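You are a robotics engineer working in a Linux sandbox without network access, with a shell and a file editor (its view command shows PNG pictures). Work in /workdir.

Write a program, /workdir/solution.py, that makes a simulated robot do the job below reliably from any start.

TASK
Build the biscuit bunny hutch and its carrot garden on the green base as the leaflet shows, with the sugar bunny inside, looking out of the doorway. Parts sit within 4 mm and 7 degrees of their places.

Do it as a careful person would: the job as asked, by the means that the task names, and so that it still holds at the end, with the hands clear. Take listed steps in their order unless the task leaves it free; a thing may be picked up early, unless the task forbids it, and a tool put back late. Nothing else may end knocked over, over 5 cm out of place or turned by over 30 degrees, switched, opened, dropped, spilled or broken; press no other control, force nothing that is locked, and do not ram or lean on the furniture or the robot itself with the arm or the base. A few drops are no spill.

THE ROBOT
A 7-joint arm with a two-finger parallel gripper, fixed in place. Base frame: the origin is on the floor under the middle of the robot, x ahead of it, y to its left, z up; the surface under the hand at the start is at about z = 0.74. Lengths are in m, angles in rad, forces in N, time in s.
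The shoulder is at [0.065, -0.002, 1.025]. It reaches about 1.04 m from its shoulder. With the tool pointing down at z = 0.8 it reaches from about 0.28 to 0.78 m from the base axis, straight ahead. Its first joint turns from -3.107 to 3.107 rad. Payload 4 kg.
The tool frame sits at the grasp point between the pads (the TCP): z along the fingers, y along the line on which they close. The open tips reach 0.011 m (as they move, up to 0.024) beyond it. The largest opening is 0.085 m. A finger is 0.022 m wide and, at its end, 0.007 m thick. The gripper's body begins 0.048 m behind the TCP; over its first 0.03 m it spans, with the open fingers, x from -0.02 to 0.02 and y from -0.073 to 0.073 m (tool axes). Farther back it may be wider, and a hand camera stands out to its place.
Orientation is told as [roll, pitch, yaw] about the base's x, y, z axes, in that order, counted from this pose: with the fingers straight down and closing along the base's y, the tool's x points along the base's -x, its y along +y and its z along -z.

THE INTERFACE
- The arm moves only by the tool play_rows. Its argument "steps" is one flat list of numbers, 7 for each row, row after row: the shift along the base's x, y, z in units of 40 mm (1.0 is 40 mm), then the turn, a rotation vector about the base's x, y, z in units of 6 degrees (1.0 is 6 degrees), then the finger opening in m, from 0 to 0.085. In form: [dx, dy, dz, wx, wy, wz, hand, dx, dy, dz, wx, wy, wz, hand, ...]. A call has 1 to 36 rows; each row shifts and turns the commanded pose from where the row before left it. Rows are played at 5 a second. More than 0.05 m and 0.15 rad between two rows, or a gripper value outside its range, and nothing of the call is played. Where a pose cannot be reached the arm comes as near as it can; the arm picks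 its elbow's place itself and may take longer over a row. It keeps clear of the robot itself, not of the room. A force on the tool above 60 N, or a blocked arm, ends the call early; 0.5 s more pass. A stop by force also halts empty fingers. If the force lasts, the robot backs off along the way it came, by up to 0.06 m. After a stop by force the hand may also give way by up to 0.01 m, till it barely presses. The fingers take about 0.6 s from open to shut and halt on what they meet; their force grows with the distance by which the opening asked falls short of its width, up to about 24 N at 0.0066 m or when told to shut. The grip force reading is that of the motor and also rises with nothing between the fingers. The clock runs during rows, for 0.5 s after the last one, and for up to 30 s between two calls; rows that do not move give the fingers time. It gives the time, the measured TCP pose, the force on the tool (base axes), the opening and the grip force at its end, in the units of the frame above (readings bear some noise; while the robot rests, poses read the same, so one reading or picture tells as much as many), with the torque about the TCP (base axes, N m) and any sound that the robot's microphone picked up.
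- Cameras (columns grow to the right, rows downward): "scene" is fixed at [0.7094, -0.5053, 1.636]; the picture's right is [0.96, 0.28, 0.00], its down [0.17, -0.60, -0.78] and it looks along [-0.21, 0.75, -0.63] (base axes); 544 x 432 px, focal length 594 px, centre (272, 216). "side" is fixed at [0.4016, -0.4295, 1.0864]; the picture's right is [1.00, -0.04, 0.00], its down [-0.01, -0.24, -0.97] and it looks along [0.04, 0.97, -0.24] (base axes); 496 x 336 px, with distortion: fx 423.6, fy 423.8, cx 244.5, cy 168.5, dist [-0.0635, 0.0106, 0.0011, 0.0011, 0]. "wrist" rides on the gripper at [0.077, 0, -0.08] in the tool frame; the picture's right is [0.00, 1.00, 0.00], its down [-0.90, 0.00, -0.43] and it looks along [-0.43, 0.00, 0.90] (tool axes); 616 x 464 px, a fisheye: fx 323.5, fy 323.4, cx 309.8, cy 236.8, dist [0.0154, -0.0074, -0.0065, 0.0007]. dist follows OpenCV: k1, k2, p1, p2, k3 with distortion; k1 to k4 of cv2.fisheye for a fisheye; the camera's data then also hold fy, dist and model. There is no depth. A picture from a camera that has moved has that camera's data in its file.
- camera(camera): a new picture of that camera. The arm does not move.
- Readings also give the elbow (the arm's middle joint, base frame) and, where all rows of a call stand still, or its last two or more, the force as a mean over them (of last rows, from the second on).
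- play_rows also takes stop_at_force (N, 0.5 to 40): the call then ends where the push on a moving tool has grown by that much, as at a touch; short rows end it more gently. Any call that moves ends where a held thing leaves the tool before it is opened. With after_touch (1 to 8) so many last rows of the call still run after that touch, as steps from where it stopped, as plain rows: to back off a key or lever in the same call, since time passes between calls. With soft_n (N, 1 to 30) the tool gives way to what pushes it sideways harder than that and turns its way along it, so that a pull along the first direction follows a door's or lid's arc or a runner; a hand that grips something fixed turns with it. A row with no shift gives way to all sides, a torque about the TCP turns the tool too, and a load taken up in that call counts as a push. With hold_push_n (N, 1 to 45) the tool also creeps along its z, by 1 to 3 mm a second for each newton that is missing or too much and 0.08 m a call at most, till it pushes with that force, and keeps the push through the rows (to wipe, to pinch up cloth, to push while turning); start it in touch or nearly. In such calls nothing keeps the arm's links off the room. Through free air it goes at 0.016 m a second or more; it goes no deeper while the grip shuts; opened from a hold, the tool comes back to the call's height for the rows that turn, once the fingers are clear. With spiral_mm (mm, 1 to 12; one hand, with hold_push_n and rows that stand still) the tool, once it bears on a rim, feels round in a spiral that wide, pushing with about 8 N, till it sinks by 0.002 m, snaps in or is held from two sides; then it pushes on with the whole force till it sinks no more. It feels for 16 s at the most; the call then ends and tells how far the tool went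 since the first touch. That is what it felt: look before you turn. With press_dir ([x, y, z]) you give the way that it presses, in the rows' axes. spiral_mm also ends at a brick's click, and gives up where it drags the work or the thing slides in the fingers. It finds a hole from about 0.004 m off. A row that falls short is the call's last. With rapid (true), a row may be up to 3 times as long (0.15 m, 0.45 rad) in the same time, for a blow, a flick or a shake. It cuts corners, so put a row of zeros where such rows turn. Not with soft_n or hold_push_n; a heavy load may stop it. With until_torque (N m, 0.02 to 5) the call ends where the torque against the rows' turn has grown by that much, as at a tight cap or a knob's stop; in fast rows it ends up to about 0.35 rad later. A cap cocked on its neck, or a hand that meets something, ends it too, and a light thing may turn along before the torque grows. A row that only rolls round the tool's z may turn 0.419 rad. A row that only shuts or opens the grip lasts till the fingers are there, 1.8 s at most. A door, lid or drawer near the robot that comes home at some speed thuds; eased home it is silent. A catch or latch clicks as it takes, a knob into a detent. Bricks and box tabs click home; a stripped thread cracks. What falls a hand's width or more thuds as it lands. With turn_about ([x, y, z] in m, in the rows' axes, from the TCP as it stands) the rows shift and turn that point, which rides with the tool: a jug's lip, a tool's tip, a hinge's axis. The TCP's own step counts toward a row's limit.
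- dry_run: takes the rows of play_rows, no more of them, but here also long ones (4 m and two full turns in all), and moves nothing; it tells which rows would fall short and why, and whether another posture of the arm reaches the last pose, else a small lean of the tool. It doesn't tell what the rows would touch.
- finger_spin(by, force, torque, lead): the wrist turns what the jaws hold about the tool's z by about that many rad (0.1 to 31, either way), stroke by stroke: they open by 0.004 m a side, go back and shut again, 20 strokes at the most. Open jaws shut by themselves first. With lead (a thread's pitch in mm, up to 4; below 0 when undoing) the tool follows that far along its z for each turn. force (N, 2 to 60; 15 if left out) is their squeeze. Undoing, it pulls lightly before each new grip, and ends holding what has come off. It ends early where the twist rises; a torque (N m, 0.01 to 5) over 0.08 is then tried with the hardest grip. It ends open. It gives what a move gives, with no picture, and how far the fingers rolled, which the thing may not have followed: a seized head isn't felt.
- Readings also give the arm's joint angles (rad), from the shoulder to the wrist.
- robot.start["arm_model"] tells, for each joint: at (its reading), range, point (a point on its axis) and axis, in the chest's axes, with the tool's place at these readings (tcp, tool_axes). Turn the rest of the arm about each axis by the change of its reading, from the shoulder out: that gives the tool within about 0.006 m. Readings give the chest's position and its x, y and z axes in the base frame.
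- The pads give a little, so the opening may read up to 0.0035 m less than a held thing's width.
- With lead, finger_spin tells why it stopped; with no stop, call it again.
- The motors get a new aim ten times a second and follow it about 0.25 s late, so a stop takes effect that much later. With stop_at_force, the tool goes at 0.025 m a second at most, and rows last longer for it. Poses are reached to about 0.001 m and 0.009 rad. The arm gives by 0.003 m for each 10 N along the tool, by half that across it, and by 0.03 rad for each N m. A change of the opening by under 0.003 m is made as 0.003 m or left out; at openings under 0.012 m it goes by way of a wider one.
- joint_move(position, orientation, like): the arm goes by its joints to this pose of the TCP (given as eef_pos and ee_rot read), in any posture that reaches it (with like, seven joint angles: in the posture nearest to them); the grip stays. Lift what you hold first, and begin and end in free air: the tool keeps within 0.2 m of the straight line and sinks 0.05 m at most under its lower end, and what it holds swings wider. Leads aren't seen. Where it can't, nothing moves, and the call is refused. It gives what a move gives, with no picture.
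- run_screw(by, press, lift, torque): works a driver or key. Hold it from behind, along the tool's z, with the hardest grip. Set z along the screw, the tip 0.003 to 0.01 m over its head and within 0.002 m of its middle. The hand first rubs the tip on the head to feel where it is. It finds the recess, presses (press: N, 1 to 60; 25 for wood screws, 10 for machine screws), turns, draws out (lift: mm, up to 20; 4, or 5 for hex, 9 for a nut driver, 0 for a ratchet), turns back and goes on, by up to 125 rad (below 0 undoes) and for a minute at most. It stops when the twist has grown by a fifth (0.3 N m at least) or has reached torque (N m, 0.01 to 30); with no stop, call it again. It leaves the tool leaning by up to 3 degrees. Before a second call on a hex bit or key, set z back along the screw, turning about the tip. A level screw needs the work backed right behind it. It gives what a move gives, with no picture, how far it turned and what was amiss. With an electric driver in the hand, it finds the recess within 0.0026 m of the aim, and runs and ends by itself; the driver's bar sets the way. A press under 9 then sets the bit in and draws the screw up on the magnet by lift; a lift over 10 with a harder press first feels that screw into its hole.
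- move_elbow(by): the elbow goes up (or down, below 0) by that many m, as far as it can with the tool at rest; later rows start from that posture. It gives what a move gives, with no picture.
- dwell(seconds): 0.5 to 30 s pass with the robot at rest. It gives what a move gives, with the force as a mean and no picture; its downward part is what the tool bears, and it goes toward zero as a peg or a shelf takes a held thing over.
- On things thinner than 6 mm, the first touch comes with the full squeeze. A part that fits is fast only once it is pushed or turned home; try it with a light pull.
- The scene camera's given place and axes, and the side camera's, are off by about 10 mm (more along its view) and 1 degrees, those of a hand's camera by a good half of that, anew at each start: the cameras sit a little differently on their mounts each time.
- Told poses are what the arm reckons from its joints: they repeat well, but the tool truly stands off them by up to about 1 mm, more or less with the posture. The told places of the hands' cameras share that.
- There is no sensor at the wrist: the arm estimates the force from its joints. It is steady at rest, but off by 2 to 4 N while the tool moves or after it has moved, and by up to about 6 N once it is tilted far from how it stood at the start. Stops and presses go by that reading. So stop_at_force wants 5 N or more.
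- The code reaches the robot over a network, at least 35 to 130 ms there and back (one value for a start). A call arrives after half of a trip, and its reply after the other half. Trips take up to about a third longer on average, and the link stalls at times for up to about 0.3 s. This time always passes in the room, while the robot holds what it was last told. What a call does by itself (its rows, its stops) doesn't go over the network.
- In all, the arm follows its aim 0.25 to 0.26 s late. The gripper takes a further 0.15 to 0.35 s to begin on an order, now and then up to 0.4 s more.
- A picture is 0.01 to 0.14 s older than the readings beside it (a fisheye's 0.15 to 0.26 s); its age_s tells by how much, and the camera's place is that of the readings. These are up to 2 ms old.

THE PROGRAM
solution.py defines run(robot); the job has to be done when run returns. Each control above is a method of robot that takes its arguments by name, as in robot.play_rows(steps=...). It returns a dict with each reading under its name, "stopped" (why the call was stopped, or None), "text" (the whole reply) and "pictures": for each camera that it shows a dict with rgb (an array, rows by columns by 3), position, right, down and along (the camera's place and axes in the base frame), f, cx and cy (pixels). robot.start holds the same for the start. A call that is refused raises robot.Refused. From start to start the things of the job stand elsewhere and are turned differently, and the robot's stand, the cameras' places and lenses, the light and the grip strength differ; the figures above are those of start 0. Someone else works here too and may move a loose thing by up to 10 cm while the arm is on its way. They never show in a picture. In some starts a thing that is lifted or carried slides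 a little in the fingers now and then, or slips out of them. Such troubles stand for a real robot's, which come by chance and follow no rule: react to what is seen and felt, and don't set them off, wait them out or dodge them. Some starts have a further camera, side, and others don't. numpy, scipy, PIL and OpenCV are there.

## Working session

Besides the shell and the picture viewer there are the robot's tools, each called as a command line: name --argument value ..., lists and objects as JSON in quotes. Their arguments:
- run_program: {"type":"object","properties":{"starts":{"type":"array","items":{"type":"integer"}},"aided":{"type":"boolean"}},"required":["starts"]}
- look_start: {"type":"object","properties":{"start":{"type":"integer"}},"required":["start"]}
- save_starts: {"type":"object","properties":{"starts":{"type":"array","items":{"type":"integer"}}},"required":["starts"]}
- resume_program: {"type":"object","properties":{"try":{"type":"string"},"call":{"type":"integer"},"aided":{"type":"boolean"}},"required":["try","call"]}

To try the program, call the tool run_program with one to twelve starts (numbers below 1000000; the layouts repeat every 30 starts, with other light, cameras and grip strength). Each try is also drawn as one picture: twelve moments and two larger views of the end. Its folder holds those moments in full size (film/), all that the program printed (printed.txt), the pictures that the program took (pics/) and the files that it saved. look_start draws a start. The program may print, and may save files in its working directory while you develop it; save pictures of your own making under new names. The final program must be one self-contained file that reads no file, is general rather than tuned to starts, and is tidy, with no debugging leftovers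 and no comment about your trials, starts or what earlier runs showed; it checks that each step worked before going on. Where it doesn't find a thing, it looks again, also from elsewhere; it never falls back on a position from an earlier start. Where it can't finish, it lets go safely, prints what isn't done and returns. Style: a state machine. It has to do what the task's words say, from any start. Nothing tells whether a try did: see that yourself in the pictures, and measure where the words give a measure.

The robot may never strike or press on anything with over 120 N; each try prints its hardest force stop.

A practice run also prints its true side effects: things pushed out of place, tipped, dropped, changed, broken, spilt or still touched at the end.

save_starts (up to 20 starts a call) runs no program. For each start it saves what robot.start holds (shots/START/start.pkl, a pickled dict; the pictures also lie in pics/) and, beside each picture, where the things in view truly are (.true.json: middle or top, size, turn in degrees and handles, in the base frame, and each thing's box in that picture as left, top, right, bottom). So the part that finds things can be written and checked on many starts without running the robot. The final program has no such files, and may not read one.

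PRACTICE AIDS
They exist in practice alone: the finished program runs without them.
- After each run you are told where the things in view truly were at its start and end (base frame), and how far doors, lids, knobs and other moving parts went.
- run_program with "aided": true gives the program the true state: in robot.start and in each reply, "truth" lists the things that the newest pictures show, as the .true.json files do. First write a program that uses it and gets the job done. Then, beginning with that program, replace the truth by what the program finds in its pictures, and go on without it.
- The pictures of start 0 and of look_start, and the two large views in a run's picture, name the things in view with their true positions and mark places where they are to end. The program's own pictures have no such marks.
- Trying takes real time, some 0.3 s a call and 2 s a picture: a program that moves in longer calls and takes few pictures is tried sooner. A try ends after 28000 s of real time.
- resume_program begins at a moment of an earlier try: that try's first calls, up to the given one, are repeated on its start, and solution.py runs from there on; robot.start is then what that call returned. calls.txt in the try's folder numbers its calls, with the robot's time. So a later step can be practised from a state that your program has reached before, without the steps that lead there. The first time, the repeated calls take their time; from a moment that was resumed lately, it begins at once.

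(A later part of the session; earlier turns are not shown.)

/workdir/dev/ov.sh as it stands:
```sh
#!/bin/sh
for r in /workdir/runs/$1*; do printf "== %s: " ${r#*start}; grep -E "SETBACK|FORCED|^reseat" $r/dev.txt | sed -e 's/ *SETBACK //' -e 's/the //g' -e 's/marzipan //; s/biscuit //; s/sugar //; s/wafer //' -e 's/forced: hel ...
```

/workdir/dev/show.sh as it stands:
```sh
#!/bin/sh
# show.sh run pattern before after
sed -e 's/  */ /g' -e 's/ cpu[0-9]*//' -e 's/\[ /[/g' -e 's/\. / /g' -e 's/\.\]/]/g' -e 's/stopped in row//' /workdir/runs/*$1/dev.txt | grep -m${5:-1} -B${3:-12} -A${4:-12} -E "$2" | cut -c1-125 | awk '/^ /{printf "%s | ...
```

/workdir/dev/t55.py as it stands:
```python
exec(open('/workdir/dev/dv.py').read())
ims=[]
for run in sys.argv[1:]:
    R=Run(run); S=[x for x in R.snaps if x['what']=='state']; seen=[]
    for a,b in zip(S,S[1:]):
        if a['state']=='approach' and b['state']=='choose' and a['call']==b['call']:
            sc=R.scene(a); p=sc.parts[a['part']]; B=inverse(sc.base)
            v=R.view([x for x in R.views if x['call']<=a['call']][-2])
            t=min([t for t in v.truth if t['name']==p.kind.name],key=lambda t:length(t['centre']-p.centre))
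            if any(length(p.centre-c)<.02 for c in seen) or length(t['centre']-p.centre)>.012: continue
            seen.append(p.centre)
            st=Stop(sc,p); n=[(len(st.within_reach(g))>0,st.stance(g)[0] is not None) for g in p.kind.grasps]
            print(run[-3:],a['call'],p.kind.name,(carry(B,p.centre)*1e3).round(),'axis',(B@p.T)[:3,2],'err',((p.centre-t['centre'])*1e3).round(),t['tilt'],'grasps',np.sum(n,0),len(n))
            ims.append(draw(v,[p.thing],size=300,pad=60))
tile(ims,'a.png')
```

run_program --starts '[230,231,232,233,234,235,236,237,238,239,240,241]' --aided true

```text
start 230: the program ran to its end; ended at 1239 s after 642 calls; force stops 0; side effects: none; picture: runs/021_start230/film.png
truly, at the start (base frame, m): garden base middle [0.695, 0.18, 0.748], turned -90.0 degrees; window gable middle [0.671, 0.486, 0.792], turned -57.0 degrees; doorway gable middle [0.629, 0.459, 0.792], turned -57.0 degrees; biscuit wall middle [0.587, 0.432, 0.774], turned -57.0 degrees; biscuit wall middle [0.544, 0.406, 0.774], turned -57.0 degrees; sugar fence middle [0.741, -0.046, 0.763], turned -95.0 degrees; sugar fence middle [0.703, -0.042, 0.763], turned -95.0 degrees; sugar fence middle [0.666, -0.039, 0.763], turned -95.0 degrees; marzipan carrot middle [0.643, -0.172, 0.763], turned 94.0 degrees; marzipan carrot middle [0.464, 0.206, 0.763], turned -133.0 degrees; marzipan carrot middle [0.476, -0.067, 0.763], turned 85.0 degrees; marzipan carrot middle [0.52, -0.151, 0.763], turned 15.0 degrees; biscuit roof middle [0.545, 0.288, 0.757], turned -89.0 degrees; biscuit roof middle [0.547, 0.203, 0.757], turned -89.0 degrees; wafer roll middle [0.513, 0.132, 0.751], turned -66.0 degrees; sugar bunny middle [0.589, 0.131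, 0.77], turned 148.0 degrees
truly, at the end (base frame, m): garden base middle [0.694, 0.18, 0.748], turned -90.0 degrees; window gable middle [0.731, 0.24, 0.792], turned -90.0 degrees; doorway gable middle [0.657, 0.239, 0.792], turned 90.0 degrees; biscuit wall middle [0.693, 0.201, 0.774], turned 0.0 degrees; biscuit wall middle [0.693, 0.278, 0.774], turned 180.0 degrees; sugar fence middle [0.743, 0.118, 0.763], turned -90.0 degrees; sugar fence middle [0.644, 0.117, 0.763], turned 90.0 degrees; sugar fence middle [0.692, 0.068, 0.763], turned 0.0 degrees; marzipan carrot middle [0.674, 0.139, 0.767], turned -86.0 degrees; marzipan carrot middle [0.713, 0.099, 0.767], turned -134.0 degrees; marzipan carrot middle [0.712, 0.139, 0.767], turned -111.0 degrees; marzipan carrot middle [0.674, 0.1, 0.767], turned 46.0 degrees; biscuit roof middle [0.694, 0.209, 0.835], turned -89.0 degrees; biscuit roof middle [0.693, 0.27, 0.835], turned -89.0 degrees; wafer roll middle [0.693, 0.24, 0.849], turned -89.0 degrees; sugar bunny middle [0.689, 0.239, 0.775], turned -89.0 degrees
The hutch and its garden are built.

start 231: the program ran to its end; ended at 1765 s after 855 calls; force stops 0; side effects: none; picture: runs/021_start231/film.png
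truly, at the start (base frame, m): garden base middle [0.444, 0.464, 0.748], turned -49.0 degrees; window gable middle [0.308, 0.662, 0.792], turned -47.0 degrees; doorway gable middle [0.271, 0.628, 0.792], turned -47.0 degrees; biscuit wall middle [0.234, 0.594, 0.774], turned -47.0 degrees; biscuit wall middle [0.198, 0.561, 0.774], turned -47.0 degrees; sugar fence middle [0.626, 0.343, 0.763], turned -45.0 degrees; sugar fence middle [0.599, 0.316, 0.763], turned -45.0 degrees; sugar fence middle [0.572, 0.289, 0.763], turned -45.0 degrees; marzipan carrot middle [0.398, 0.246, 0.768], turned -61.0 degrees; marzipan carrot middle [0.74, 0.288, 0.763], turned -176.0 degrees; marzipan carrot middle [0.484, 0.14, 0.763], turned -131.0 degrees; marzipan carrot middle [0.477, 0.29, 0.755], turned 52.0 degrees; biscuit roof middle [0.256, 0.43, 0.757], turned -44.0 degrees; biscuit roof middle [0.318, 0.372, 0.757], turned -44.0 degrees; wafer roll middle [0.162, 0.471, 0.746], turned -170.0 degrees; sugar bunny middle [0.453, 0.164, 0.765], turned -32.0 degrees
truly, at the end (base frame, m): garden base middle [0.444, 0.464, 0.748], turned -49.0 degrees; window gable middle [0.433, 0.533, 0.792], turned -49.0 degrees; doorway gable middle [0.376, 0.486, 0.792], turned -49.0 degrees; biscuit wall middle [0.431, 0.48, 0.774], turned -139.0 degrees; biscuit wall middle [0.379, 0.539, 0.774], turned -139.0 degrees; sugar fence middle [0.592, 0.368, 0.757], turned 133.0 degrees; sugar fence middle [0.516, 0.379, 0.763], turned -139.0 degrees; sugar fence middle [0.523, 0.449, 0.763], turned 131.0 degrees; marzipan carrot middle [0.456, 0.42, 0.767], turned 117.0 degrees; marzipan carrot middle [0.482, 0.39, 0.767], turned -28.0 degrees; marzipan carrot middle [0.511, 0.415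, 0.767], turned -130.0 degrees; marzipan carrot middle [0.486, 0.446, 0.767], turned -81.0 degrees; biscuit roof middle [0.425, 0.487, 0.835], turned -50.0 degrees; biscuit roof middle [0.385, 0.533, 0.835], turned -50.0 degrees; wafer roll middle [0.404, 0.509, 0.849], turned 130.0 degrees; sugar bunny middle [0.401, 0.506, 0.775], turned -48.0 degrees
Giving up: there is no doorway gable to be had.
Not in place: the doorway gable, a fence

start 232: the program ran to its end; ended at 817 s after 327 calls; force stops 0; side effects: none; picture: runs/021_start232/film.png
truly, at the start (base frame, m): garden base middle [0.433, 0.477, 0.748], turned -48.0 degrees; window gable middle [0.284, 0.636, 0.792], turned -65.0 degrees; doorway gable middle [0.239, 0.615, 0.792], turned -65.0 degrees; biscuit wall middle [0.194, 0.593, 0.774], turned -65.0 degrees; biscuit wall middle [0.149, 0.572, 0.774], turned -65.0 degrees; sugar fence middle [0.607, 0.325, 0.763], turned -43.0 degrees; sugar fence middle [0.581, 0.297, 0.763], turned -43.0 degrees; sugar fence middle [0.555, 0.269, 0.763], turned -43.0 degrees; marzipan carrot middle [0.601, 0.16, 0.763], turned -155.0 degrees; marzipan carrot middle [0.758, 0.423, 0.763], turned -172.0 degrees; marzipan carrot middle [0.414, 0.192, 0.763], turned -24.0 degrees; marzipan carrot middle [0.691, 0.208, 0.763], turned 99.0 degrees; biscuit roof middle [0.258, 0.442, 0.757], turned -45.0 degrees; biscuit roof middle [0.318, 0.382, 0.757], turned -45.0 degrees; wafer roll middle [0.366, 0.334, 0.751], turned -45.0 degrees; sugar bunny middle [0.389, 0.242, 0.77], turned -175.0 degrees
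truly, at the end (base frame, m): garden base middle [0.433, 0.477, 0.748], turned -48.0 degrees; window gable middle [0.284, 0.636, 0.792], turned -65.0 degrees; doorway gable middle [0.239, 0.615, 0.792], turned -65.0 degrees; biscuit wall middle [0.194, 0.593, 0.774], turned -65.0 degrees; biscuit wall middle [0.149, 0.572, 0.774], turned -65.0 degrees; sugar fence middle [0.607, 0.325, 0.763], turned -43.0 degrees; sugar fence middle [0.581, 0.297, 0.763], turned -43.0 degrees; sugar fence middle [0.555, 0.269, 0.763], turned -43.0 degrees; marzipan carrot middle [0.601, 0.16, 0.763], turned -155.0 degrees; marzipan carrot middle [0.758, 0.423, 0.763], turned -172.0 degrees; marzipan carrot middle [0.414, 0.192, 0.763], turned -24.0 degrees; marzipan carrot middle [0.691, 0.208, 0.763], turned 99.0 degrees; biscuit roof middle [0.258, 0.442, 0.757], turned -45.0 degrees; biscuit roof middle [0.317, 0.383, 0.757], turned -42.0 degrees; wafer roll middle [0.343, 0.352, 0.752], turned -48.0 degrees; sugar bunny middle [0.474, 0.288, 0.751], turned 51.0 degrees
Giving up: there is no sugar bunny to be had.
Not in place: the bunny, the window gable, a side wall, a side wall, the doorway gable, a roof, a roof, the wafer roll, a carrot, a carrot, a carrot, a carrot, a fence, a fence, a fence

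start 233: the program ran to its end; ended at 1727 s after 824 calls; force stops 0; side effects: none; picture: runs/021_start233/film.png
truly, at the start (base frame, m): garden base middle [0.455, 0.518, 0.748], turned -46.0 degrees; window gable middle [0.292, 0.706, 0.792], turned -54.0 degrees; doorway gable middle [0.252, 0.676, 0.792], turned -54.0 degrees; biscuit wall middle [0.212, 0.646, 0.774], turned -54.0 degrees; biscuit wall middle [0.172, 0.616, 0.774], turned -54.0 degrees; sugar fence middle [0.673, 0.378, 0.763], turned -47.0 degrees; sugar fence middle [0.645, 0.352, 0.763], turned -47.0 degrees; sugar fence middle [0.617, 0.326, 0.763], turned -47.0 degrees; marzipan carrot middle [0.543, 0.378, 0.763], turned -99.0 degrees; marzipan carrot middle [0.603, 0.445, 0.763], turned 19.0 degrees; marzipan carrot middle [0.592, 0.18, 0.763], turned 177.0 degrees; marzipan carrot middle [0.556, 0.214, 0.763], turned 60.0 degrees; biscuit roof middle [0.234, 0.482, 0.757], turned 129.0 degrees; biscuit roof middle [0.336, 0.417, 0.757], turned -50.0 degrees; wafer roll middle [0.379, 0.365, 0.751], turned -50.0 degrees; sugar bunny middle [0.396, 0.3, 0.77], turned -110.0 degrees
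truly, at the end (base frame, m): garden base middle [0.455, 0.518, 0.748], turned -46.0 degrees; window gable middle [0.44, 0.587, 0.792], turned -46.0 degrees; doorway gable middle [0.387, 0.536, 0.792], turned 134.0 degrees; biscuit wall middle [0.44, 0.532, 0.774], turned 43.0 degrees; biscuit wall middle [0.386, 0.589, 0.774], turned -136.0 degrees; sugar fence middle [0.531, 0.436, 0.763], turned -136.0 degrees; sugar fence middle [0.533, 0.508, 0.763], turned 134.0 degrees; sugar fence middle [0.556, 0.388, 0.743], turned -113.0 degrees; marzipan carrot middle [0.467, 0.476, 0.767], turned 81.0 degrees; marzipan carrot middle [0.524, 0.474, 0.767], turned 19.0 degrees; marzipan carrot middle [0.497, 0.447, 0.767], turned -138.0 degrees; marzipan carrot middle [0.497, 0.503, 0.767], turned 82.0 degrees; biscuit roof middle [0.435, 0.54, 0.835], turned -46.0 degrees; biscuit roof middle [0.392, 0.582, 0.835], turned 134.0 degrees; wafer roll middle [0.413, 0.561, 0.849], turned -46.0 degrees; sugar bunny middle [0.409, 0.558, 0.775], turned -46.0 degrees
Giving up: the sugar fence cannot be taken.
Not in place: a fence

start 234: the program ran to its end; ended at 1887 s after 927 calls; force stops 0; side effects: none; picture: runs/021_start234/film.png
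truly, at the start (base frame, m): garden base middle [0.423, 0.472, 0.748], turned -46.0 degrees; window gable middle [0.266, 0.67, 0.792], turned -54.0 degrees; doorway gable middle [0.225, 0.64, 0.792], turned -54.0 degrees; biscuit wall middle [0.184, 0.611, 0.774], turned -54.0 degrees; biscuit wall middle [0.144, 0.582, 0.774], turned -54.0 degrees; sugar fence middle [0.605, 0.344, 0.763], turned -45.0 degrees; sugar fence middle [0.578, 0.317, 0.763], turned -45.0 degrees; sugar fence middle [0.552, 0.29, 0.763], turned -45.0 degrees; marzipan carrot middle [0.453, 0.152, 0.763], turned 97.0 degrees; marzipan carrot middle [0.739, 0.411, 0.763], turned -140.0 degrees; marzipan carrot middle [0.57, 0.148, 0.763], turned -12.0 degrees; marzipan carrot middle [0.693, 0.327, 0.763], turned 71.0 degrees; biscuit roof middle [0.21, 0.413, 0.756], turned 34.0 degrees; biscuit roof middle [0.318, 0.382, 0.757], turned -45.0 degrees; wafer roll middle [0.376, 0.284, 0.751], turned 13.0 degrees; sugar bunny middle [0.634, 0.192, 0.765], turned 142.0 degrees
truly, at the end (base frame, m): garden base middle [0.423, 0.472, 0.748], turned -46.0 degrees; window gable middle [0.408, 0.541, 0.792], turned 134.0 degrees; doorway gable middle [0.355, 0.489, 0.792], turned 134.0 degrees; biscuit wall middle [0.409, 0.487, 0.774], turned -136.0 degrees; biscuit wall middle [0.354, 0.544, 0.774], turned 44.0 degrees; sugar fence middle [0.503, 0.462, 0.763], turned 134.0 degrees; sugar fence middle [0.501, 0.39, 0.763], turned -136.0 degrees; sugar fence middle [0.514, 0.353, 0.759], turned -116.0 degrees; marzipan carrot middle [0.465, 0.456, 0.767], turned -105.0 degrees; marzipan carrot middle [0.466, 0.401, 0.767], turned -5.0 degrees; marzipan carrot middle [0.493, 0.426,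 0.767], turned -28.0 degrees; marzipan carrot middle [0.437, 0.43, 0.767], turned -109.0 degrees; biscuit roof middle [0.36, 0.536, 0.835], turned -46.0 degrees; biscuit roof middle [0.403, 0.493, 0.835], turned 134.0 degrees; wafer roll middle [0.381, 0.515, 0.849], turned 134.0 degrees; sugar bunny middle [0.377, 0.511, 0.775], turned -46.0 degrees
Giving up: not all parts are to be seen.
Not in place: the doorway gable, a fence

start 235: the program ran to its end; ended at 783 s after 426 calls; force stops 0; side effects: none; picture: runs/021_start235/film.png
truly, at the start (base frame, m): garden base middle [0.42, 0.493, 0.748], turned -43.0 degrees; window gable middle [0.272, 0.662, 0.792], turned -48.0 degrees; doorway gable middle [0.235, 0.628, 0.792], turned -48.0 degrees; biscuit wall middle [0.198, 0.595, 0.774], turned -48.0 degrees; biscuit wall middle [0.161, 0.561, 0.774], turned -48.0 degrees; sugar fence middle [0.622, 0.314, 0.763], turned -46.0 degrees; sugar fence middle [0.594, 0.287, 0.763], turned -46.0 degrees; sugar fence middle [0.567, 0.261, 0.763], turned -46.0 degrees; marzipan carrot middle [0.667, 0.166, 0.763], turned -35.0 degrees; marzipan carrot middle [0.538, 0.318, 0.763], turned -65.0 degrees; marzipan carrot middle [0.679, 0.346, 0.763], turned 129.0 degrees; marzipan carrot middle [0.535, 0.388, 0.763], turned -144.0 degrees; biscuit roof middle [0.24, 0.452, 0.757], turned -48.0 degrees; biscuit roof middle [0.298, 0.389, 0.757], turned -48.0 degrees; wafer roll middle [0.347, 0.308, 0.751], turned 42.0 degrees; sugar bunny middle [0.41, 0.33, 0.77], turned 142.0 degrees
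truly, at the end (base frame, m): garden base middle [0.419, 0.492, 0.748], turned -44.0 degrees; window gable middle [0.4, 0.56, 0.792], turned -44.0 degrees; doorway gable middle [0.349, 0.506, 0.792], turned -43.0 degrees; biscuit wall middle [0.403, 0.506, 0.774], turned -134.0 degrees; biscuit wall middle [0.346, 0.559, 0.774], turned -134.0 degrees; sugar fence middle [0.428, 0.413, 0.763], turned 136.0 degrees; sugar fence middle [0.5, 0.414, 0.763], turned -134.0 degrees; sugar fence middle [0.498, 0.485, 0.763], turned 136.0 degrees; marzipan carrot middle [0.489, 0.45, 0.767], turned -34.0 degrees; marzipan carrot middle [0.46, 0.478, 0.767], turned 100.0 degrees; marzipan carrot middle [0.464, 0.422, 0.767], turned 172.0 degrees; marzipan carrot middle [0.433, 0.45, 0.767], turned 36.0 degrees; biscuit roof middle [0.396, 0.512, 0.835], turned 136.0 degrees; biscuit roof middle [0.352, 0.554, 0.835], turned 136.0 degrees; wafer roll middle [0.375, 0.533, 0.849], turned 136.0 degrees; sugar bunny middle [0.371, 0.529, 0.775], turned -41.0 degrees
The hutch and its garden are built.

start 236: the program ran to its end; ended at 1570 s after 592 calls; force stops 0; side effects: none; picture: runs/021_start236/film.png
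truly, at the start (base frame, m): garden base middle [0.478, 0.496, 0.748], turned -49.0 degrees; window gable middle [0.327, 0.683, 0.792], turned -74.0 degrees; doorway gable middle [0.279, 0.669, 0.792], turned -74.0 degrees; biscuit wall middle [0.23, 0.656, 0.774], turned -74.0 degrees; biscuit wall middle [0.182, 0.643, 0.774], turned -74.0 degrees; sugar fence middle [0.65, 0.36, 0.763], turned -46.0 degrees; sugar fence middle [0.622, 0.334, 0.763], turned -46.0 degrees; sugar fence middle [0.595, 0.307, 0.763], turned -46.0 degrees; marzipan carrot middle [0.607, 0.146, 0.763], turned -126.0 degrees; marzipan carrot middle [0.641, 0.189, 0.763], turned 44.0 degrees; marzipan carrot middle [0.41, 0.317, 0.768], turned -38.0 degrees; marzipan carrot middle [0.452, 0.245, 0.763], turned 164.0 degrees; biscuit roof middle [0.153, 0.529, 0.752], turned -130.0 degrees; biscuit roof middle [0.356, 0.385, 0.757], turned 47.0 degrees; wafer roll middle [0.264, 0.458, 0.751], turned 132.0 degrees; sugar bunny middle [0.712, 0.216, 0.765], turned 81.0 degrees
truly, at the end (base frame, m): garden base middle [0.478, 0.496, 0.748], turned -49.0 degrees; window gable middle [0.327, 0.683, 0.792], turned -74.0 degrees; doorway gable middle [0.279, 0.669, 0.792], turned -74.0 degrees; biscuit wall middle [0.23, 0.656, 0.774], turned -74.0 degrees; biscuit wall middle [0.182, 0.643, 0.774], turned -74.0 degrees; sugar fence middle [0.65, 0.36, 0.763], turned -46.0 degrees; sugar fence middle [0.622, 0.334, 0.763], turned -46.0 degrees; sugar fence middle [0.595, 0.307, 0.763], turned -46.0 degrees; marzipan carrot middle [0.607, 0.146, 0.763], turned -126.0 degrees; marzipan carrot middle [0.641, 0.189, 0.763], turned 44.0 degrees; marzipan carrot middle [0.41, 0.317, 0.768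], turned -38.0 degrees; marzipan carrot middle [0.452, 0.245, 0.763], turned 164.0 degrees; biscuit roof middle [0.153, 0.529, 0.752], turned -130.0 degrees; biscuit roof middle [0.356, 0.385, 0.757], turned 47.0 degrees; wafer roll middle [0.264, 0.458, 0.751], turned 132.0 degrees; sugar bunny middle [0.422, 0.358, 0.757], turned 85.0 degrees
Giving up: the sugar bunny is not where it was.
Not in place: the bunny, the window gable, a side wall, a side wall, the doorway gable, a roof, a roof, the wafer roll, a carrot, a carrot, a carrot, a carrot, a fence, a fence, a fence

start 237: the program ran to its end; ended at 1474 s after 748 calls; force stops 0; side effects: none; picture: runs/021_start237/film.png
truly, at the start (base frame, m): garden base middle [0.35, 0.549, 0.748], turned -48.0 degrees; window gable middle [0.161, 0.731, 0.792], turned -45.0 degrees; doorway gable middle [0.125, 0.695, 0.792], turned -45.0 degrees; biscuit wall middle [0.09, 0.66, 0.774], turned -45.0 degrees; biscuit wall middle [0.055, 0.624, 0.774], turned -45.0 degrees; sugar fence middle [0.555, 0.414, 0.763], turned -45.0 degrees; sugar fence middle [0.528, 0.387, 0.763], turned -45.0 degrees; sugar fence middle [0.501, 0.36, 0.763], turned -45.0 degrees; marzipan carrot middle [0.515, 0.252, 0.763], turned -24.0 degrees; marzipan carrot middle [0.653, 0.443, 0.763], turned 55.0 degrees; marzipan carrot middle [0.429, 0.203, 0.763], turned 58.0 degrees; marzipan carrot middle [0.258, 0.329, 0.763], turned 127.0 degrees; biscuit roof middle [0.187, 0.513, 0.757], turned -45.0 degrees; biscuit roof middle [0.247, 0.453, 0.757], turned -45.0 degrees; wafer roll middle [0.336, 0.286, 0.749], turned -160.0 degrees; sugar bunny middle [0.293, 0.365, 0.77], turned 94.0 degrees
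truly, at the end (base frame, m): garden base middle [0.35, 0.549, 0.748], turned -48.0 degrees; window gable middle [0.337, 0.617, 0.792], turned -48.0 degrees; doorway gable middle [0.283, 0.568, 0.792], turned -48.0 degrees; biscuit wall middle [0.336, 0.566, 0.774], turned 42.0 degrees; biscuit wall middle [0.283, 0.623, 0.774], turned -138.0 degrees; sugar fence middle [0.425, 0.466, 0.763], turned -138.0 degrees; sugar fence middle [0.355, 0.469, 0.763], turned 132.0 degrees; sugar fence middle [0.428, 0.536, 0.763], turned 132.0 degrees; marzipan carrot middle [0.363, 0.506, 0.767], turned -166.0 degrees; marzipan carrot middle [0.39, 0.476, 0.767], turned 117.0 degrees; marzipan carrot middle [0.391, 0.533, 0.767], turned 66.0 degrees; marzipan carrot middle [0.418, 0.502, 0.767], turned 127.0 degrees; biscuit roof middle [0.33, 0.569, 0.835], turned -48.0 degrees; biscuit roof middle [0.289, 0.615, 0.835], turned -48.0 degrees; wafer roll middle [0.309, 0.592, 0.849], turned -48.0 degrees; sugar bunny middle [0.305, 0.59, 0.775], turned -48.0 degrees
The hutch and its garden are built.

start 238: the program ran to its end; ended at 987 s after 555 calls; force stops 0; side effects: none; picture: runs/021_start238/film.png
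truly, at the start (base frame, m): garden base middle [0.307, 0.589, 0.748], turned -43.0 degrees; window gable middle [0.137, 0.788, 0.792], turned -36.0 degrees; doorway gable middle [0.108, 0.748, 0.792], turned -36.0 degrees; biscuit wall middle [0.079, 0.707, 0.774], turned -36.0 degrees; biscuit wall middle [0.049, 0.667, 0.774], turned -36.0 degrees; sugar fence middle [0.483, 0.426, 0.763], turned -48.0 degrees; sugar fence middle [0.455, 0.401, 0.763], turned -48.0 degrees; sugar fence middle [0.426, 0.376, 0.763], turned -48.0 degrees; marzipan carrot middle [0.308, 0.422, 0.768], turned 126.0 degrees; marzipan carrot middle [0.21, 0.381, 0.763], turned 148.0 degrees; marzipan carrot middle [0.461, 0.289, 0.763], turned -32.0 degrees; marzipan carrot middle [0.586, 0.339, 0.763], turned -179.0 degrees; biscuit roof middle [0.152, 0.548, 0.757], turned -45.0 degrees; biscuit roof middle [0.212, 0.488, 0.757], turned -45.0 degrees; wafer roll middle [0.26, 0.441, 0.751], turned -45.0 degrees; sugar bunny middle [0.523, 0.235, 0.765], turned -90.0 degrees
truly, at the end (base frame, m): garden base middle [0.306, 0.588, 0.748], turned -44.0 degrees; window gable middle [0.288, 0.655, 0.792], turned -44.0 degrees; doorway gable middle [0.237, 0.603, 0.792], turned 136.0 degrees; biscuit wall middle [0.291, 0.602, 0.774], turned -134.0 degrees; biscuit wall middle [0.234, 0.656, 0.774], turned -134.0 degrees; sugar fence middle [0.316, 0.509, 0.763], turned -44.0 degrees; sugar fence middle [0.384, 0.582, 0.763], turned -44.0 degrees; sugar fence middle [0.387, 0.511, 0.763], turned -134.0 degrees; marzipan carrot middle [0.321, 0.547, 0.767], turned -56.0 degrees; marzipan carrot middle [0.377, 0.547, 0.767], turned 148.0 degrees; marzipan carrot middle [0.348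, 0.574, 0.767], turned 133.0 degrees; marzipan carrot middle [0.35, 0.519, 0.767], turned -134.0 degrees; biscuit roof middle [0.284, 0.608, 0.835], turned 135.0 degrees; biscuit roof middle [0.241, 0.65, 0.835], turned 135.0 degrees; wafer roll middle [0.262, 0.629, 0.849], turned -45.0 degrees; sugar bunny middle [0.258, 0.625, 0.775], turned -43.0 degrees
The hutch and its garden are built.

start 239: the program ran to its end; ended at 1616 s after 754 calls; force stops 0; side effects: none; picture: runs/021_start239/film.png
truly, at the start (base frame, m): garden base middle [0.392, 0.524, 0.748], turned -45.0 degrees; window gable middle [0.231, 0.666, 0.792], turned -84.0 degrees; doorway gable middle [0.181, 0.661, 0.792], turned -84.0 degrees; biscuit wall middle [0.131, 0.655, 0.774], turned -84.0 degrees; biscuit wall middle [0.081, 0.65, 0.774], turned -84.0 degrees; sugar fence middle [0.59, 0.378, 0.763], turned -45.0 degrees; sugar fence middle [0.564, 0.351, 0.763], turned -45.0 degrees; sugar fence middle [0.537, 0.325, 0.763], turned -45.0 degrees; marzipan carrot middle [0.373, 0.415, 0.763], turned 15.0 degrees; marzipan carrot middle [0.643, 0.426, 0.763], turned 111.0 degrees; marzipan carrot middle [0.416, 0.319, 0.763], turned 111.0 degrees; marzipan carrot middle [0.69, 0.346, 0.763], turned 141.0 degrees; biscuit roof middle [0.223, 0.477, 0.757], turned -45.0 degrees; biscuit roof middle [0.283, 0.417, 0.757], turned -45.0 degrees; wafer roll middle [0.104, 0.5, 0.746], turned 56.0 degrees; sugar bunny middle [0.406, 0.215, 0.765], turned 28.0 degrees
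truly, at the end (base frame, m): garden base middle [0.392, 0.524, 0.748], turned -45.0 degrees; window gable middle [0.377, 0.592, 0.792], turned -45.0 degrees; doorway gable middle [0.324, 0.54, 0.792], turned -45.0 degrees; biscuit wall middle [0.378, 0.538, 0.774], turned -135.0 degrees; biscuit wall middle [0.322, 0.594, 0.774], turned -135.0 degrees; sugar fence middle [0.59, 0.378, 0.763], turned -45.0 degrees; sugar fence middle [0.564, 0.351, 0.763], turned -45.0 degrees; sugar fence middle [0.537, 0.325, 0.763], turned -45.0 degrees; marzipan carrot middle [0.434, 0.508, 0.767], turned -180.0 degrees; marzipan carrot middle [0.643, 0.426, 0.763], turned 111.0 degrees; marzipan carrot middle [0.322, 0.421, 0.752], turned -108.0 degrees; marzipan carrot middle [0.69, 0.346, 0.763], turned 141.0 degrees; biscuit roof middle [0.372, 0.545, 0.835], turned 135.0 degrees; biscuit roof middle [0.329, 0.588, 0.835], turned 134.0 degrees; wafer roll middle [0.349, 0.565, 0.849], turned 135.0 degrees; sugar bunny middle [0.346, 0.564, 0.775], turned -43.0 degrees
Giving up: there is no doorway gable to be had.
Not in place: the doorway gable, a carrot, a carrot, a carrot, a fence, a fence, a fence

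start 240: the program ran to its end; ended at 1325 s after 595 calls; force stops 0; side effects: none; picture: runs/021_start240/film.png
truly, at the start (base frame, m): garden base middle [0.47, 0.513, 0.748], turned -45.0 degrees; window gable middle [0.318, 0.679, 0.792], turned -41.0 degrees; doorway gable middle [0.285, 0.641, 0.792], turned -41.0 degrees; biscuit wall middle [0.252, 0.603, 0.774], turned -41.0 degrees; biscuit wall middle [0.219, 0.566, 0.774], turned -41.0 degrees; sugar fence middle [0.661, 0.378, 0.763], turned -45.0 degrees; sugar fence middle [0.634, 0.351, 0.763], turned -45.0 degrees; sugar fence middle [0.607, 0.325, 0.763], turned -45.0 degrees; marzipan carrot middle [0.563, 0.385, 0.763], turned -120.0 degrees; marzipan carrot middle [0.768, 0.367, 0.763], turned -140.0 degrees; marzipan carrot middle [0.426, 0.372, 0.768], turned 110.0 degrees; marzipan carrot middle [0.607, 0.193, 0.763], turned -137.0 degrees; biscuit roof middle [0.31, 0.483, 0.757], turned 139.0 degrees; biscuit roof middle [0.361, 0.416, 0.757], turned -43.0 degrees; wafer roll middle [0.519, 0.197, 0.746], turned -123.0 degrees; sugar bunny middle [0.507, 0.313, 0.761], turned 49.0 degrees
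truly, at the end (base frame, m): garden base middle [0.47, 0.513, 0.748], turned -45.0 degrees; window gable middle [0.454, 0.58, 0.792], turned -45.0 degrees; doorway gable middle [0.403, 0.529, 0.792], turned -45.0 degrees; biscuit wall middle [0.455, 0.526, 0.774], turned -135.0 degrees; biscuit wall middle [0.401, 0.583, 0.774], turned -135.0 degrees; sugar fence middle [0.66, 0.379, 0.763], turned -47.0 degrees; sugar fence middle [0.632, 0.353, 0.763], turned -47.0 degrees; sugar fence middle [0.605, 0.327, 0.763], turned -47.0 degrees; marzipan carrot middle [0.563, 0.385, 0.763], turned -120.0 degrees; marzipan carrot middle [0.768, 0.367, 0.763], turned -140.0 degrees; marzipan carrot middle [0.426, 0.372, 0.768], turned 110.0 degrees; marzipan carrot middle [0.607, 0.193, 0.763], turned -137.0 degrees; biscuit roof middle [0.407, 0.576, 0.835], turned -45.0 degrees; biscuit roof middle [0.359, 0.647, 0.766], turned -47.0 degrees; wafer roll middle [0.519, 0.197, 0.746], turned -123.0 degrees; sugar bunny middle [0.424, 0.55, 0.775], turned -45.0 degrees
Giving up: there is no biscuit roof to be had.
Not in place: a roof, the wafer roll, a carrot, a carrot, a carrot, a carrot, a fence, a fence, a fence

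start 241: the program ran to its end; ended at 1384 s after 687 calls; force stops 0; side effects: none; picture: runs/021_start241/film.png
truly, at the start (base frame, m): garden base middle [0.4, 0.583, 0.748], turned -45.0 degrees; window gable middle [0.227, 0.79, 0.792], turned -38.0 degrees; doorway gable middle [0.196, 0.751, 0.792], turned -38.0 degrees; biscuit wall middle [0.165, 0.712, 0.774], turned -38.0 degrees; biscuit wall middle [0.133, 0.672, 0.774], turned -38.0 degrees; sugar fence middle [0.603, 0.452, 0.763], turned -50.0 degrees; sugar fence middle [0.574, 0.427, 0.763], turned -50.0 degrees; sugar fence middle [0.545, 0.403, 0.763], turned -50.0 degrees; marzipan carrot middle [0.422, 0.269, 0.763], turned 128.0 degrees; marzipan carrot middle [0.384, 0.442, 0.768], turned 1.0 degrees; marzipan carrot middle [0.664, 0.353, 0.763], turned 166.0 degrees; marzipan carrot middle [0.611, 0.298, 0.763], turned 29.0 degrees; biscuit roof middle [0.188, 0.523, 0.757], turned -127.0 degrees; biscuit roof middle [0.283, 0.488, 0.757], turned -45.0 degrees; wafer roll middle [0.292, 0.369, 0.746], turned 59.0 degrees; sugar bunny middle [0.091, 0.625, 0.765], turned 118.0 degrees
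truly, at the end (base frame, m): garden base middle [0.4, 0.583, 0.748], turned -45.0 degrees; window gable middle [0.384, 0.652, 0.792], turned -45.0 degrees; doorway gable middle [0.331, 0.599, 0.792], turned -45.0 degrees; biscuit wall middle [0.385, 0.598, 0.774], turned 45.0 degrees; biscuit wall middle [0.329, 0.653, 0.774], turned -136.0 degrees; sugar fence middle [0.603, 0.452, 0.763], turned -50.0 degrees; sugar fence middle [0.572, 0.426, 0.763], turned -50.0 degrees; sugar fence middle [0.545, 0.403, 0.763], turned -50.0 degrees; marzipan carrot middle [0.47, 0.54, 0.767], turned 127.0 degrees; marzipan carrot middle [0.442, 0.568, 0.767], turned 165.0 degrees; marzipan carrot middle [0.564, 0.468, 0.761], turned -109.0 degrees; marzipan carrot middle [0.415, 0.542, 0.767], turned 104.0 degrees; biscuit roof middle [0.336, 0.647, 0.835], turned -45.0 degrees; biscuit roof middle [0.379, 0.604, 0.835], turned 135.0 degrees; wafer roll middle [0.357, 0.626, 0.849], turned 135.0 degrees; sugar bunny middle [0.355, 0.621, 0.775], turned -44.0 degrees
Giving up: there is no marzipan carrot to be had.
Not in place: a carrot, a fence, a fence, a fence
```

```bash
cd /workdir; dev/ov.sh 021 420
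```

```text
== 230:  FORCED wall 0; wall staged; FORCED carrot 3; FORCED fence 7;
== 231:  FORCED carrot 22; carrot staged; FORCED fence 13; FORCED fence 2; fence stuck; no fence; doorway gable is off its place; doorway gable is not where it was; not all parts are to be seen x2; no doorway gable x2; doorway gable is not where it was; no doorway gable x2;
== 232:  FORCED bunny 7; bunny stuck; no bunny; bunny stuck; no bunny; bunny stuck; no bunny; bunny stuck; no bunny; bunny stuck; no bunny; bunny stuck; no bunny; bunny stuck; no bunny;
== 233:  bunny is not where it was; FORCED carrot 16; FORCED fence 5; FORCED fence 7; fence stuck; no fence; fence stuck; no fence; fence stuck; no fence; fence stuck; no fence; fence stuck; no fence; fence stuck;
== 234:  window gable is off its place; fingers did not get part; FORCED roof 0; FORCED carrot 14; SLIP; FORCED carrot 12; FORCED fence 11; fence stuck; no fence; fence stuck; no fence; doorway gable is off its place; doorway gable is not where it was; not all parts are to be seen x2;
== 235: == 236:  FORCED bunny 17; bunny staged; FORCED bunny 13; bunny is not where it was x12;
== 237:  FORCED carrot 22; FORCED carrot 25; part is lost; fingers did not get part; a carrot is off its place; carrot staged; FORCED carrot 3;
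== 238:  FORCED roof 13; FORCED fence 1;
== 239:  SLIP x2; not all parts are to be seen; doorway gable is off its place; doorway gable is not where it was; not all parts are to be seen; no doorway gable; doorway gable is not where it was; no doorway gable x7;
== 240:  bunny is not where it was; fingers have no room; fingers met something; bunny is not where it was; FORCED roof 29; not all parts are to be seen x2; no roof x8;
== 241:  reseat; FORCED roll 10; FORCED carrot 16; FORCED carrot 5; carrot stuck; no carrot; carrot stuck; no carrot; carrot stuck; no carrot; carrot stuck; no carrot; carrot stuck; no carrot; carrot stuck; no carrot;
```

```bash
cd /workdir && for r in 231 234 239; do dev/show.sh 021_start$r "doorway gable is off" 9 5 | tr '|' '\n' | grep -E "gable|^[a-z]" | tr '\n' '|' | cut -c1-900; echo; echo; done; dev/show.sh 021_start234 "window gable is off" 14 22 | cut -c1-300
```

```text
choose [604] t1170:|inspect [604] t1170: base 0.59 2514 [-0.2 0.4 0 0 0 0 ] | fit gable 0.27 0.15 [1.8 3.7 -1.2 3.8 -1.1 -1.9] err [4 4 0] y6 t0/0  | off the doorway gable [-1.3 5.6 -0.3 6.6] | SETBACK the doorway gable is off its place |choose [610] t1195:|locate doorway gable [610] t1195: fit gable 0.29 0.18 [-0.2 -6 1 0 0 -6.5] err [0 0 1] y-0 t0/0  | SETBACK the doorway gable is not where it was |survey [616] t1215:|


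choose [848] t1690:|inspect [848] t1690: base 0.58 2624 [-0.2 0.2 -0.2 0 0 -0.1] | fit gable 0.25 0.10 [0.5 5.9 -4.2 8.2 -1.3 -2.2] err [0 0 -1] y-3 t7/0  | off the doorway gable [0 0.2 -0.2 7.3] | SETBACK the doorway gable is off its place |choose [854] t1716:|locate doorway gable [854] t1716: fit gable 0.27 0.19 [0.4 -5.4 0.9 -6.9 -0.2 2.9] err [1 0 0] y0 t0/0  | SETBACK the doorway gable is not where it was |survey [860] t1735:|


choose [402] t779:|inspect [402] t779: base 0.71 3530 [-0.3 -0.2 0.1 0 0 -0.1] | fit gable 0.28 0.12 [1.7 -2 -0.1 -3.4 -1.2 1.6] err [5 5 0] y9 t7/0  | off the doorway gable [0.2 7.1 0.6 12 ] | SETBACK the doorway gable is off its place |choose [409] t807:|locate doorway gable [409] t807: fit gable 0.29 0.10 [-1.4 0.7 -0.4 7.3 0.8 -9.6] err [1 1 0] y-0 t0/0  | SETBACK the doorway gable is not where it was |survey [416] t828:|


 off the doorway gable [-0.2 0.2 0.7 0.3] | fit gable 0.40 0.39 [-6.2 0.4 6.4 0.1 7.4 -0.3] err [0 1 -1] y-1 t8/8  | off the window gable [-1.1 1.1 5.5 7.6] | fit t wall 0.36 0.22 [-0.9 -0.2 1 0.3 -0.4 -0.5] err [0 0 1] y0 t0/0  | off a side wall [-0.2 0.8 1.2 0.2] | fit t wall 0.50 0.59 [0 -1.1 0.7
choose [187] t348:
inspect [187] t348: base 0.48 4726 [0.1 -0.1 -0.1 0 0 0 ] | fit gable 0.46 0.44 [-0.8 0.2 1.3 0.7 1 0.7] err [0 0 0] y-0 t9/8  | off the window gable [-1 0.7 6.8 8.5] | SETBACK the window gable is off its place |
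choose [194] t369:
locate window gable [194] t369: fit gable 0.52 0.52 [0.1 -0.1 0.4 -0.1 -0.3 0.1] err [0 1 0] y-0 t8/8  | off the window gable [-1 0.7 7.2 8.2] |
approach [196] t373: plan 0.1+0.0 to the window gable slant 8/0 lean 0.0/0.0 open 20 roll 1.5/1.3 | fit gable 0.49 0.44 [-0.1 0.1 0.7 -0.3 0 -0.1] err [0 1 1] y-0 t8/8  |
pick [199] t379: gap 6.7 grip 12.0 |
carry_over [208] t391: held err [1 0 0] y-0 t0/0 | base 0.60 773 [-0.1 0.2 0 0 0 0 ] |
put [210] t394: put False [-0.4 0.5 0.9] |
release [214] t399: fit gable 0.31 0.31 [-1 0.5 0.4 0.6 0.5 0.1] err [0 0 0] y0 t1/0  |
check [218] t404: fit gable 0.49 0.49 [0.3 0.5 0.7 -0.5 -0.4 -0.6] err [1 0 0] y-0 t0/0  | off the window gable [-0.6 0.9 1.1 0.6] |
choose [219] t404:
review [219] t404: base 0.67 5120 [-0.1 0 0.1 0 0 0 ] |
```

```bash
cd /workdir && dev/show.sh 021_start240 "have no room" 14 34 | cut -c1-260; dev/show.sh 021_start233 "not where" 4 8 | cut -c1-260
```

```text
 stock fix 11113 able:1 able:2 wall:1,1 ence:1,1,1 roof:1,2 roll:1 rrot:1,0,1,1 unny:220 door [1.0, 0.04] |
choose [30] t51:
locate sugar bunny [30] t51: fit bunny 0.08 0.06 [-3.8 0.7 -1 -0.1 0.4 -5 ] err [-153 159 7] y-11 t0/63 face 0.6 | SETBACK the sugar bunny is not where it was |
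survey [36] t83: base 0.79 26897 [-0.2 0.3 0.3 0 0 0 ] | stock fix 11112 able:1 able:1 wall:1,1 ence:1,1,1 roof:1,1 roll:1 rrot:1,0,1,1 unny:6 door [0.83, 0.04] |
choose [69] t149:
locate sugar bunny [69] t149: fit bunny 0.33 0.32 [1.2 0.3 -0.8 4.5 -5.9 -2.4] err [0 1 3] y11 t55/63 face -0.0 |
approach [75] t188: plan 1.0+0.5 to the bunny slant 45/10 lean 0.0/0.0 open 39 roll 2.3/-0.7 | fit bunny 0.50 0.51 [0.6 0.8 -0.9 5.9 -4.9 -13 ] err [0 0 1] y-0 t62/63 face -0.0 | SETBACK the fingers have no room |
approach [78] t196: plan 1.6+0.5 to the bunny slant 52/10 lean 0.0/0.0 open 34 roll 2.4/-0.4 | fit bunny 0.49 0.44 [0.1 0 0 0.1 0 -0.5] err [0 0 1] y-0 t62/63 face -0.0 |
pick [81] t200: stop  10: the force on the tool changed by as much  | SETBACK the fingers met something |
locate sugar bunny [85] t207: fit bunny 0.14 0.12 [-0.5 1.1 -1.1 -2.8 -1.5 120.4] err [2 -7 0] y143 t62/64 face 0.2 | SETBACK the sugar bunny is not where it was |
survey [92] t228: base 0.82 24610 [0.1 -0.1 -0.3 0 0 0 ] | stock fix 11112 able:1 able:1 wall:0,1 ence:1,1,1 roof:1,1 roll:1 rrot:0,1,1,1 unny:1 door [1.0, 0.04] |
choose [126] t308:
locate sugar bunny [126] t308: fit bunny 0.47 0.40 [0.2 0.2 0.3 -0.2 0.3 0.2] err [1 -1 1] y0 t62/64 face -0.0 |
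approach [132] t339: plan 1.3+0.5 to the bunny slant 52/10 lean 0.0/0.0 open 39 roll 2.4/-0.4 | fit bunny 0.46 0.42 [0.1 0.1 0 0.2 0 -0.1] err [1 0 1] y0 t62/64 face -0.0 |
pick [135] t348: gap 25.2 grip 7.4 |
carry_over [144] t361: held err [0 1 1] y-0 t0/1 | base 0.42 2807 [0.1 -0.3 0.3 0 0 0 ] |
put [146] t367: stop  8: the force on the tool changed by as much a | put True [0.2 -0.4 0.2] |
release [150] t373:
check [153] t379: fit bunny 0.47 0.56 [0.6 0.8 0 -0.1 -0.1 -0.5] err [2 1 -1] y-0 t0/0 face 1.5 | off the bunny [0.5 0.9 0 0.5] |
choose [157] t388:
locate window gable [157] t388: fit gable 0.52 0.52 [-0.3 0.5 0.1 0 0 -0.2] err [0 0 -1] y-0 t0/0  |
approach [159] t390:
 stock fix 11112 able:1 able:1 wall:1,1 ence:1,1,1 roof:1,1 roll:1 rrot:1,2,1,2 unny:266 door [1.0, 0.12] |
choose [30] t50:
locate sugar bunny [30] t50: fit bunny 0.26 0.16 [2.3 -3.3 -3 1.1 -2.2 1.7] err [252 83 -15] y160 t94/0 face 0.0 | SETBACK the sugar bunny is not where it was |
survey [37] t94: base 0.82 24532 [0 -0.1 0 0 0 0 ] | stock fix 11112 able:1 able:1 wall:1,1 ence:1,1,1 roof:1,1 roll:1 rrot:2,1,1,1 unny:2 door [1.0, 0.12] |
choose [71] t167:
locate sugar bunny [71] t167: fit bunny 0.38 0.40 [0.9 -0.2 1 -0.4 0.5 -55.3] err [2 0 1] y-0 t0/0 face 2.6 |
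approach [78] t210: plan 0.0+0.0 to the bunny slant 0/0 lean 0.0/0.0 open 39 roll 1.5/2.4 |
```

```bash
cd /workdir && dev/show.sh 021_start234 "locate window" 0 14 | cut -c1-220; (python dev/t59.py bunny 021_start233:0 021_start240:0 021_start236:3 >/tmp/o1 & python dev/t55.py 021_start231 021_start232 021_start233 021_start234 021_start241 >/tmp/o2; wait); cat /tmp/o1 /tmp/o2
```

```text
locate window gable [63] t135: fit gable 0.44 0.44 [0.6 -1 0.1 0 0 -0.6] err [0 1 0] y-1 t0/0  |
approach [65] t138: plan 0.0+0.0 to the window gable slant 0/0 lean 0.0/0.0 open 20 roll -2.2/1.3 | fit gable 0.49 0.51 [-0.2 0.3 0.4 0 0 0.1] err [0 1 1] y-1 t0/0  |
pick [69] t151: gap 6.7 grip 10.3 |
carry_over [78] t163: held err [1 0 1] y-0 t0/0 | base 0.72 1341 [0.1 0.3 -0.1 0 0 -0.2] |
put [81] t172: stop  9: the force on the tool changed by as much a | put True [0.8 0.5 10.6] |
put [86] t179: stop  9: the force on the tool changed by as much a |
021_start233:0  (20s) true [ 117. -194.   31.] 0 -110.0
   12 0.36/0.74 e2 t1 f0.2; 0.17/0.76 e18 t94 f0.0; 0.18/0.73 e5 t59 f0.0 || near: 0.36/0.74 e2 t1 f0.2; 0.17/0.76 e18 t94 f0.0; 0.18/0.73 e5 t59 f0.0
   21 0.36/0.74 e2 t1 f0.2; 0.28/0.72 e266 t93 f0.0; 0.27/0.70 e264 t69 f0.0 || near: 0.36/0.74 e2 t1 f0.2; 0.17/0.77 e17 t117 f0.0; 0.18/0.75 e3 t29 f-0.5; 0.17/0.76 e18 t94 f0.0
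   from truth 0.36 cue 0.72 0.72 face 0.6 [-0.  1.  0. -0.  0. -3.]
021_start240:0   bunny e12 t1/63 (19s) true [ 167. -114.   23.] 63 49.0
   12 0.27/0.79 e12 t1 f-0.2; 0.19/0.82 e10 t91 f0.0; 0.17/0.82 e11 t67 f0.0 || near: 0.27/0.79 e12 t1 f-0.2; 0.19/0.82 e10 t91 f0.0; 0.17/0.82 e11 t67 f0.0; 0.15/0.79 e18 t0 f-0.0
   21 0.27/0.79 e12 t1 f-0.2; 0.24/0.75 e147 t105 f0.0; 0.24/0.75 e149 t92 f0.0 || near: 0.27/0.79 e12 t1 f-0.2; 0.20/0.82 e5 t38 f-0.3; 0.19/0.83 e9 t105 f0.0; 0.19/0.82 e10 t91 f0.0
021_start236:3   bunny e12 t35/94 (21s) true [  68. -131.   17.] 94 85.0
   13 0.10/0.75 e17 t0 f1.2; 0.12/0.74 e19 t0 f0.7; 0.13/0.78 e5 t67 f0.1 || near: 0.10/0.75 e17 t0 f1.2; 0.12/0.74 e19 t0 f0.7; 0.13/0.78 e5 t67 f0.1; 0.12/0.78 e11 t93 f0.0
   22 0.10/0.76 e19 t0 f1.5; 0.14/0.77 e12 t35 f0.6; 0.12/0.74 e19 t0 f0.7 || near: 0.10/0.76 e19 t0 f1.5; 0.14/0.77 e12 t35 f0.6; 0.12/0.74 e19 t0 f0.7; 0.16/0.78 e12 t113 f0.0
231 571 sugar fence [169.  50.  18.] axis [ 0.04 -1.   -0.01] err [-0. -1.  1.] 90 grasps [7 0] 36
232 92 sugar bunny [170. -95.  12.] axis [ 0.17 -0.97 -0.15] err [ 1. -2. -0.] 99 grasps [72  0] 864
233 622 sugar fence [164. -15.   5.] axis [-0.92 -0.4   0.01] err [ 1. -0.  1.] 90 grasps [14  2] 36
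234 775 sugar fence [147. -16.  19.] axis [-0.94 -0.34  0.07] err [ 0.  0. -0.] 88 grasps [14  8] 36
241 472 marzipan carrot [197.  35.  21.] axis [-0.9  -0.44  0.01] err [ 0. -0. -0.] 90 grasps [58  0] 73
```

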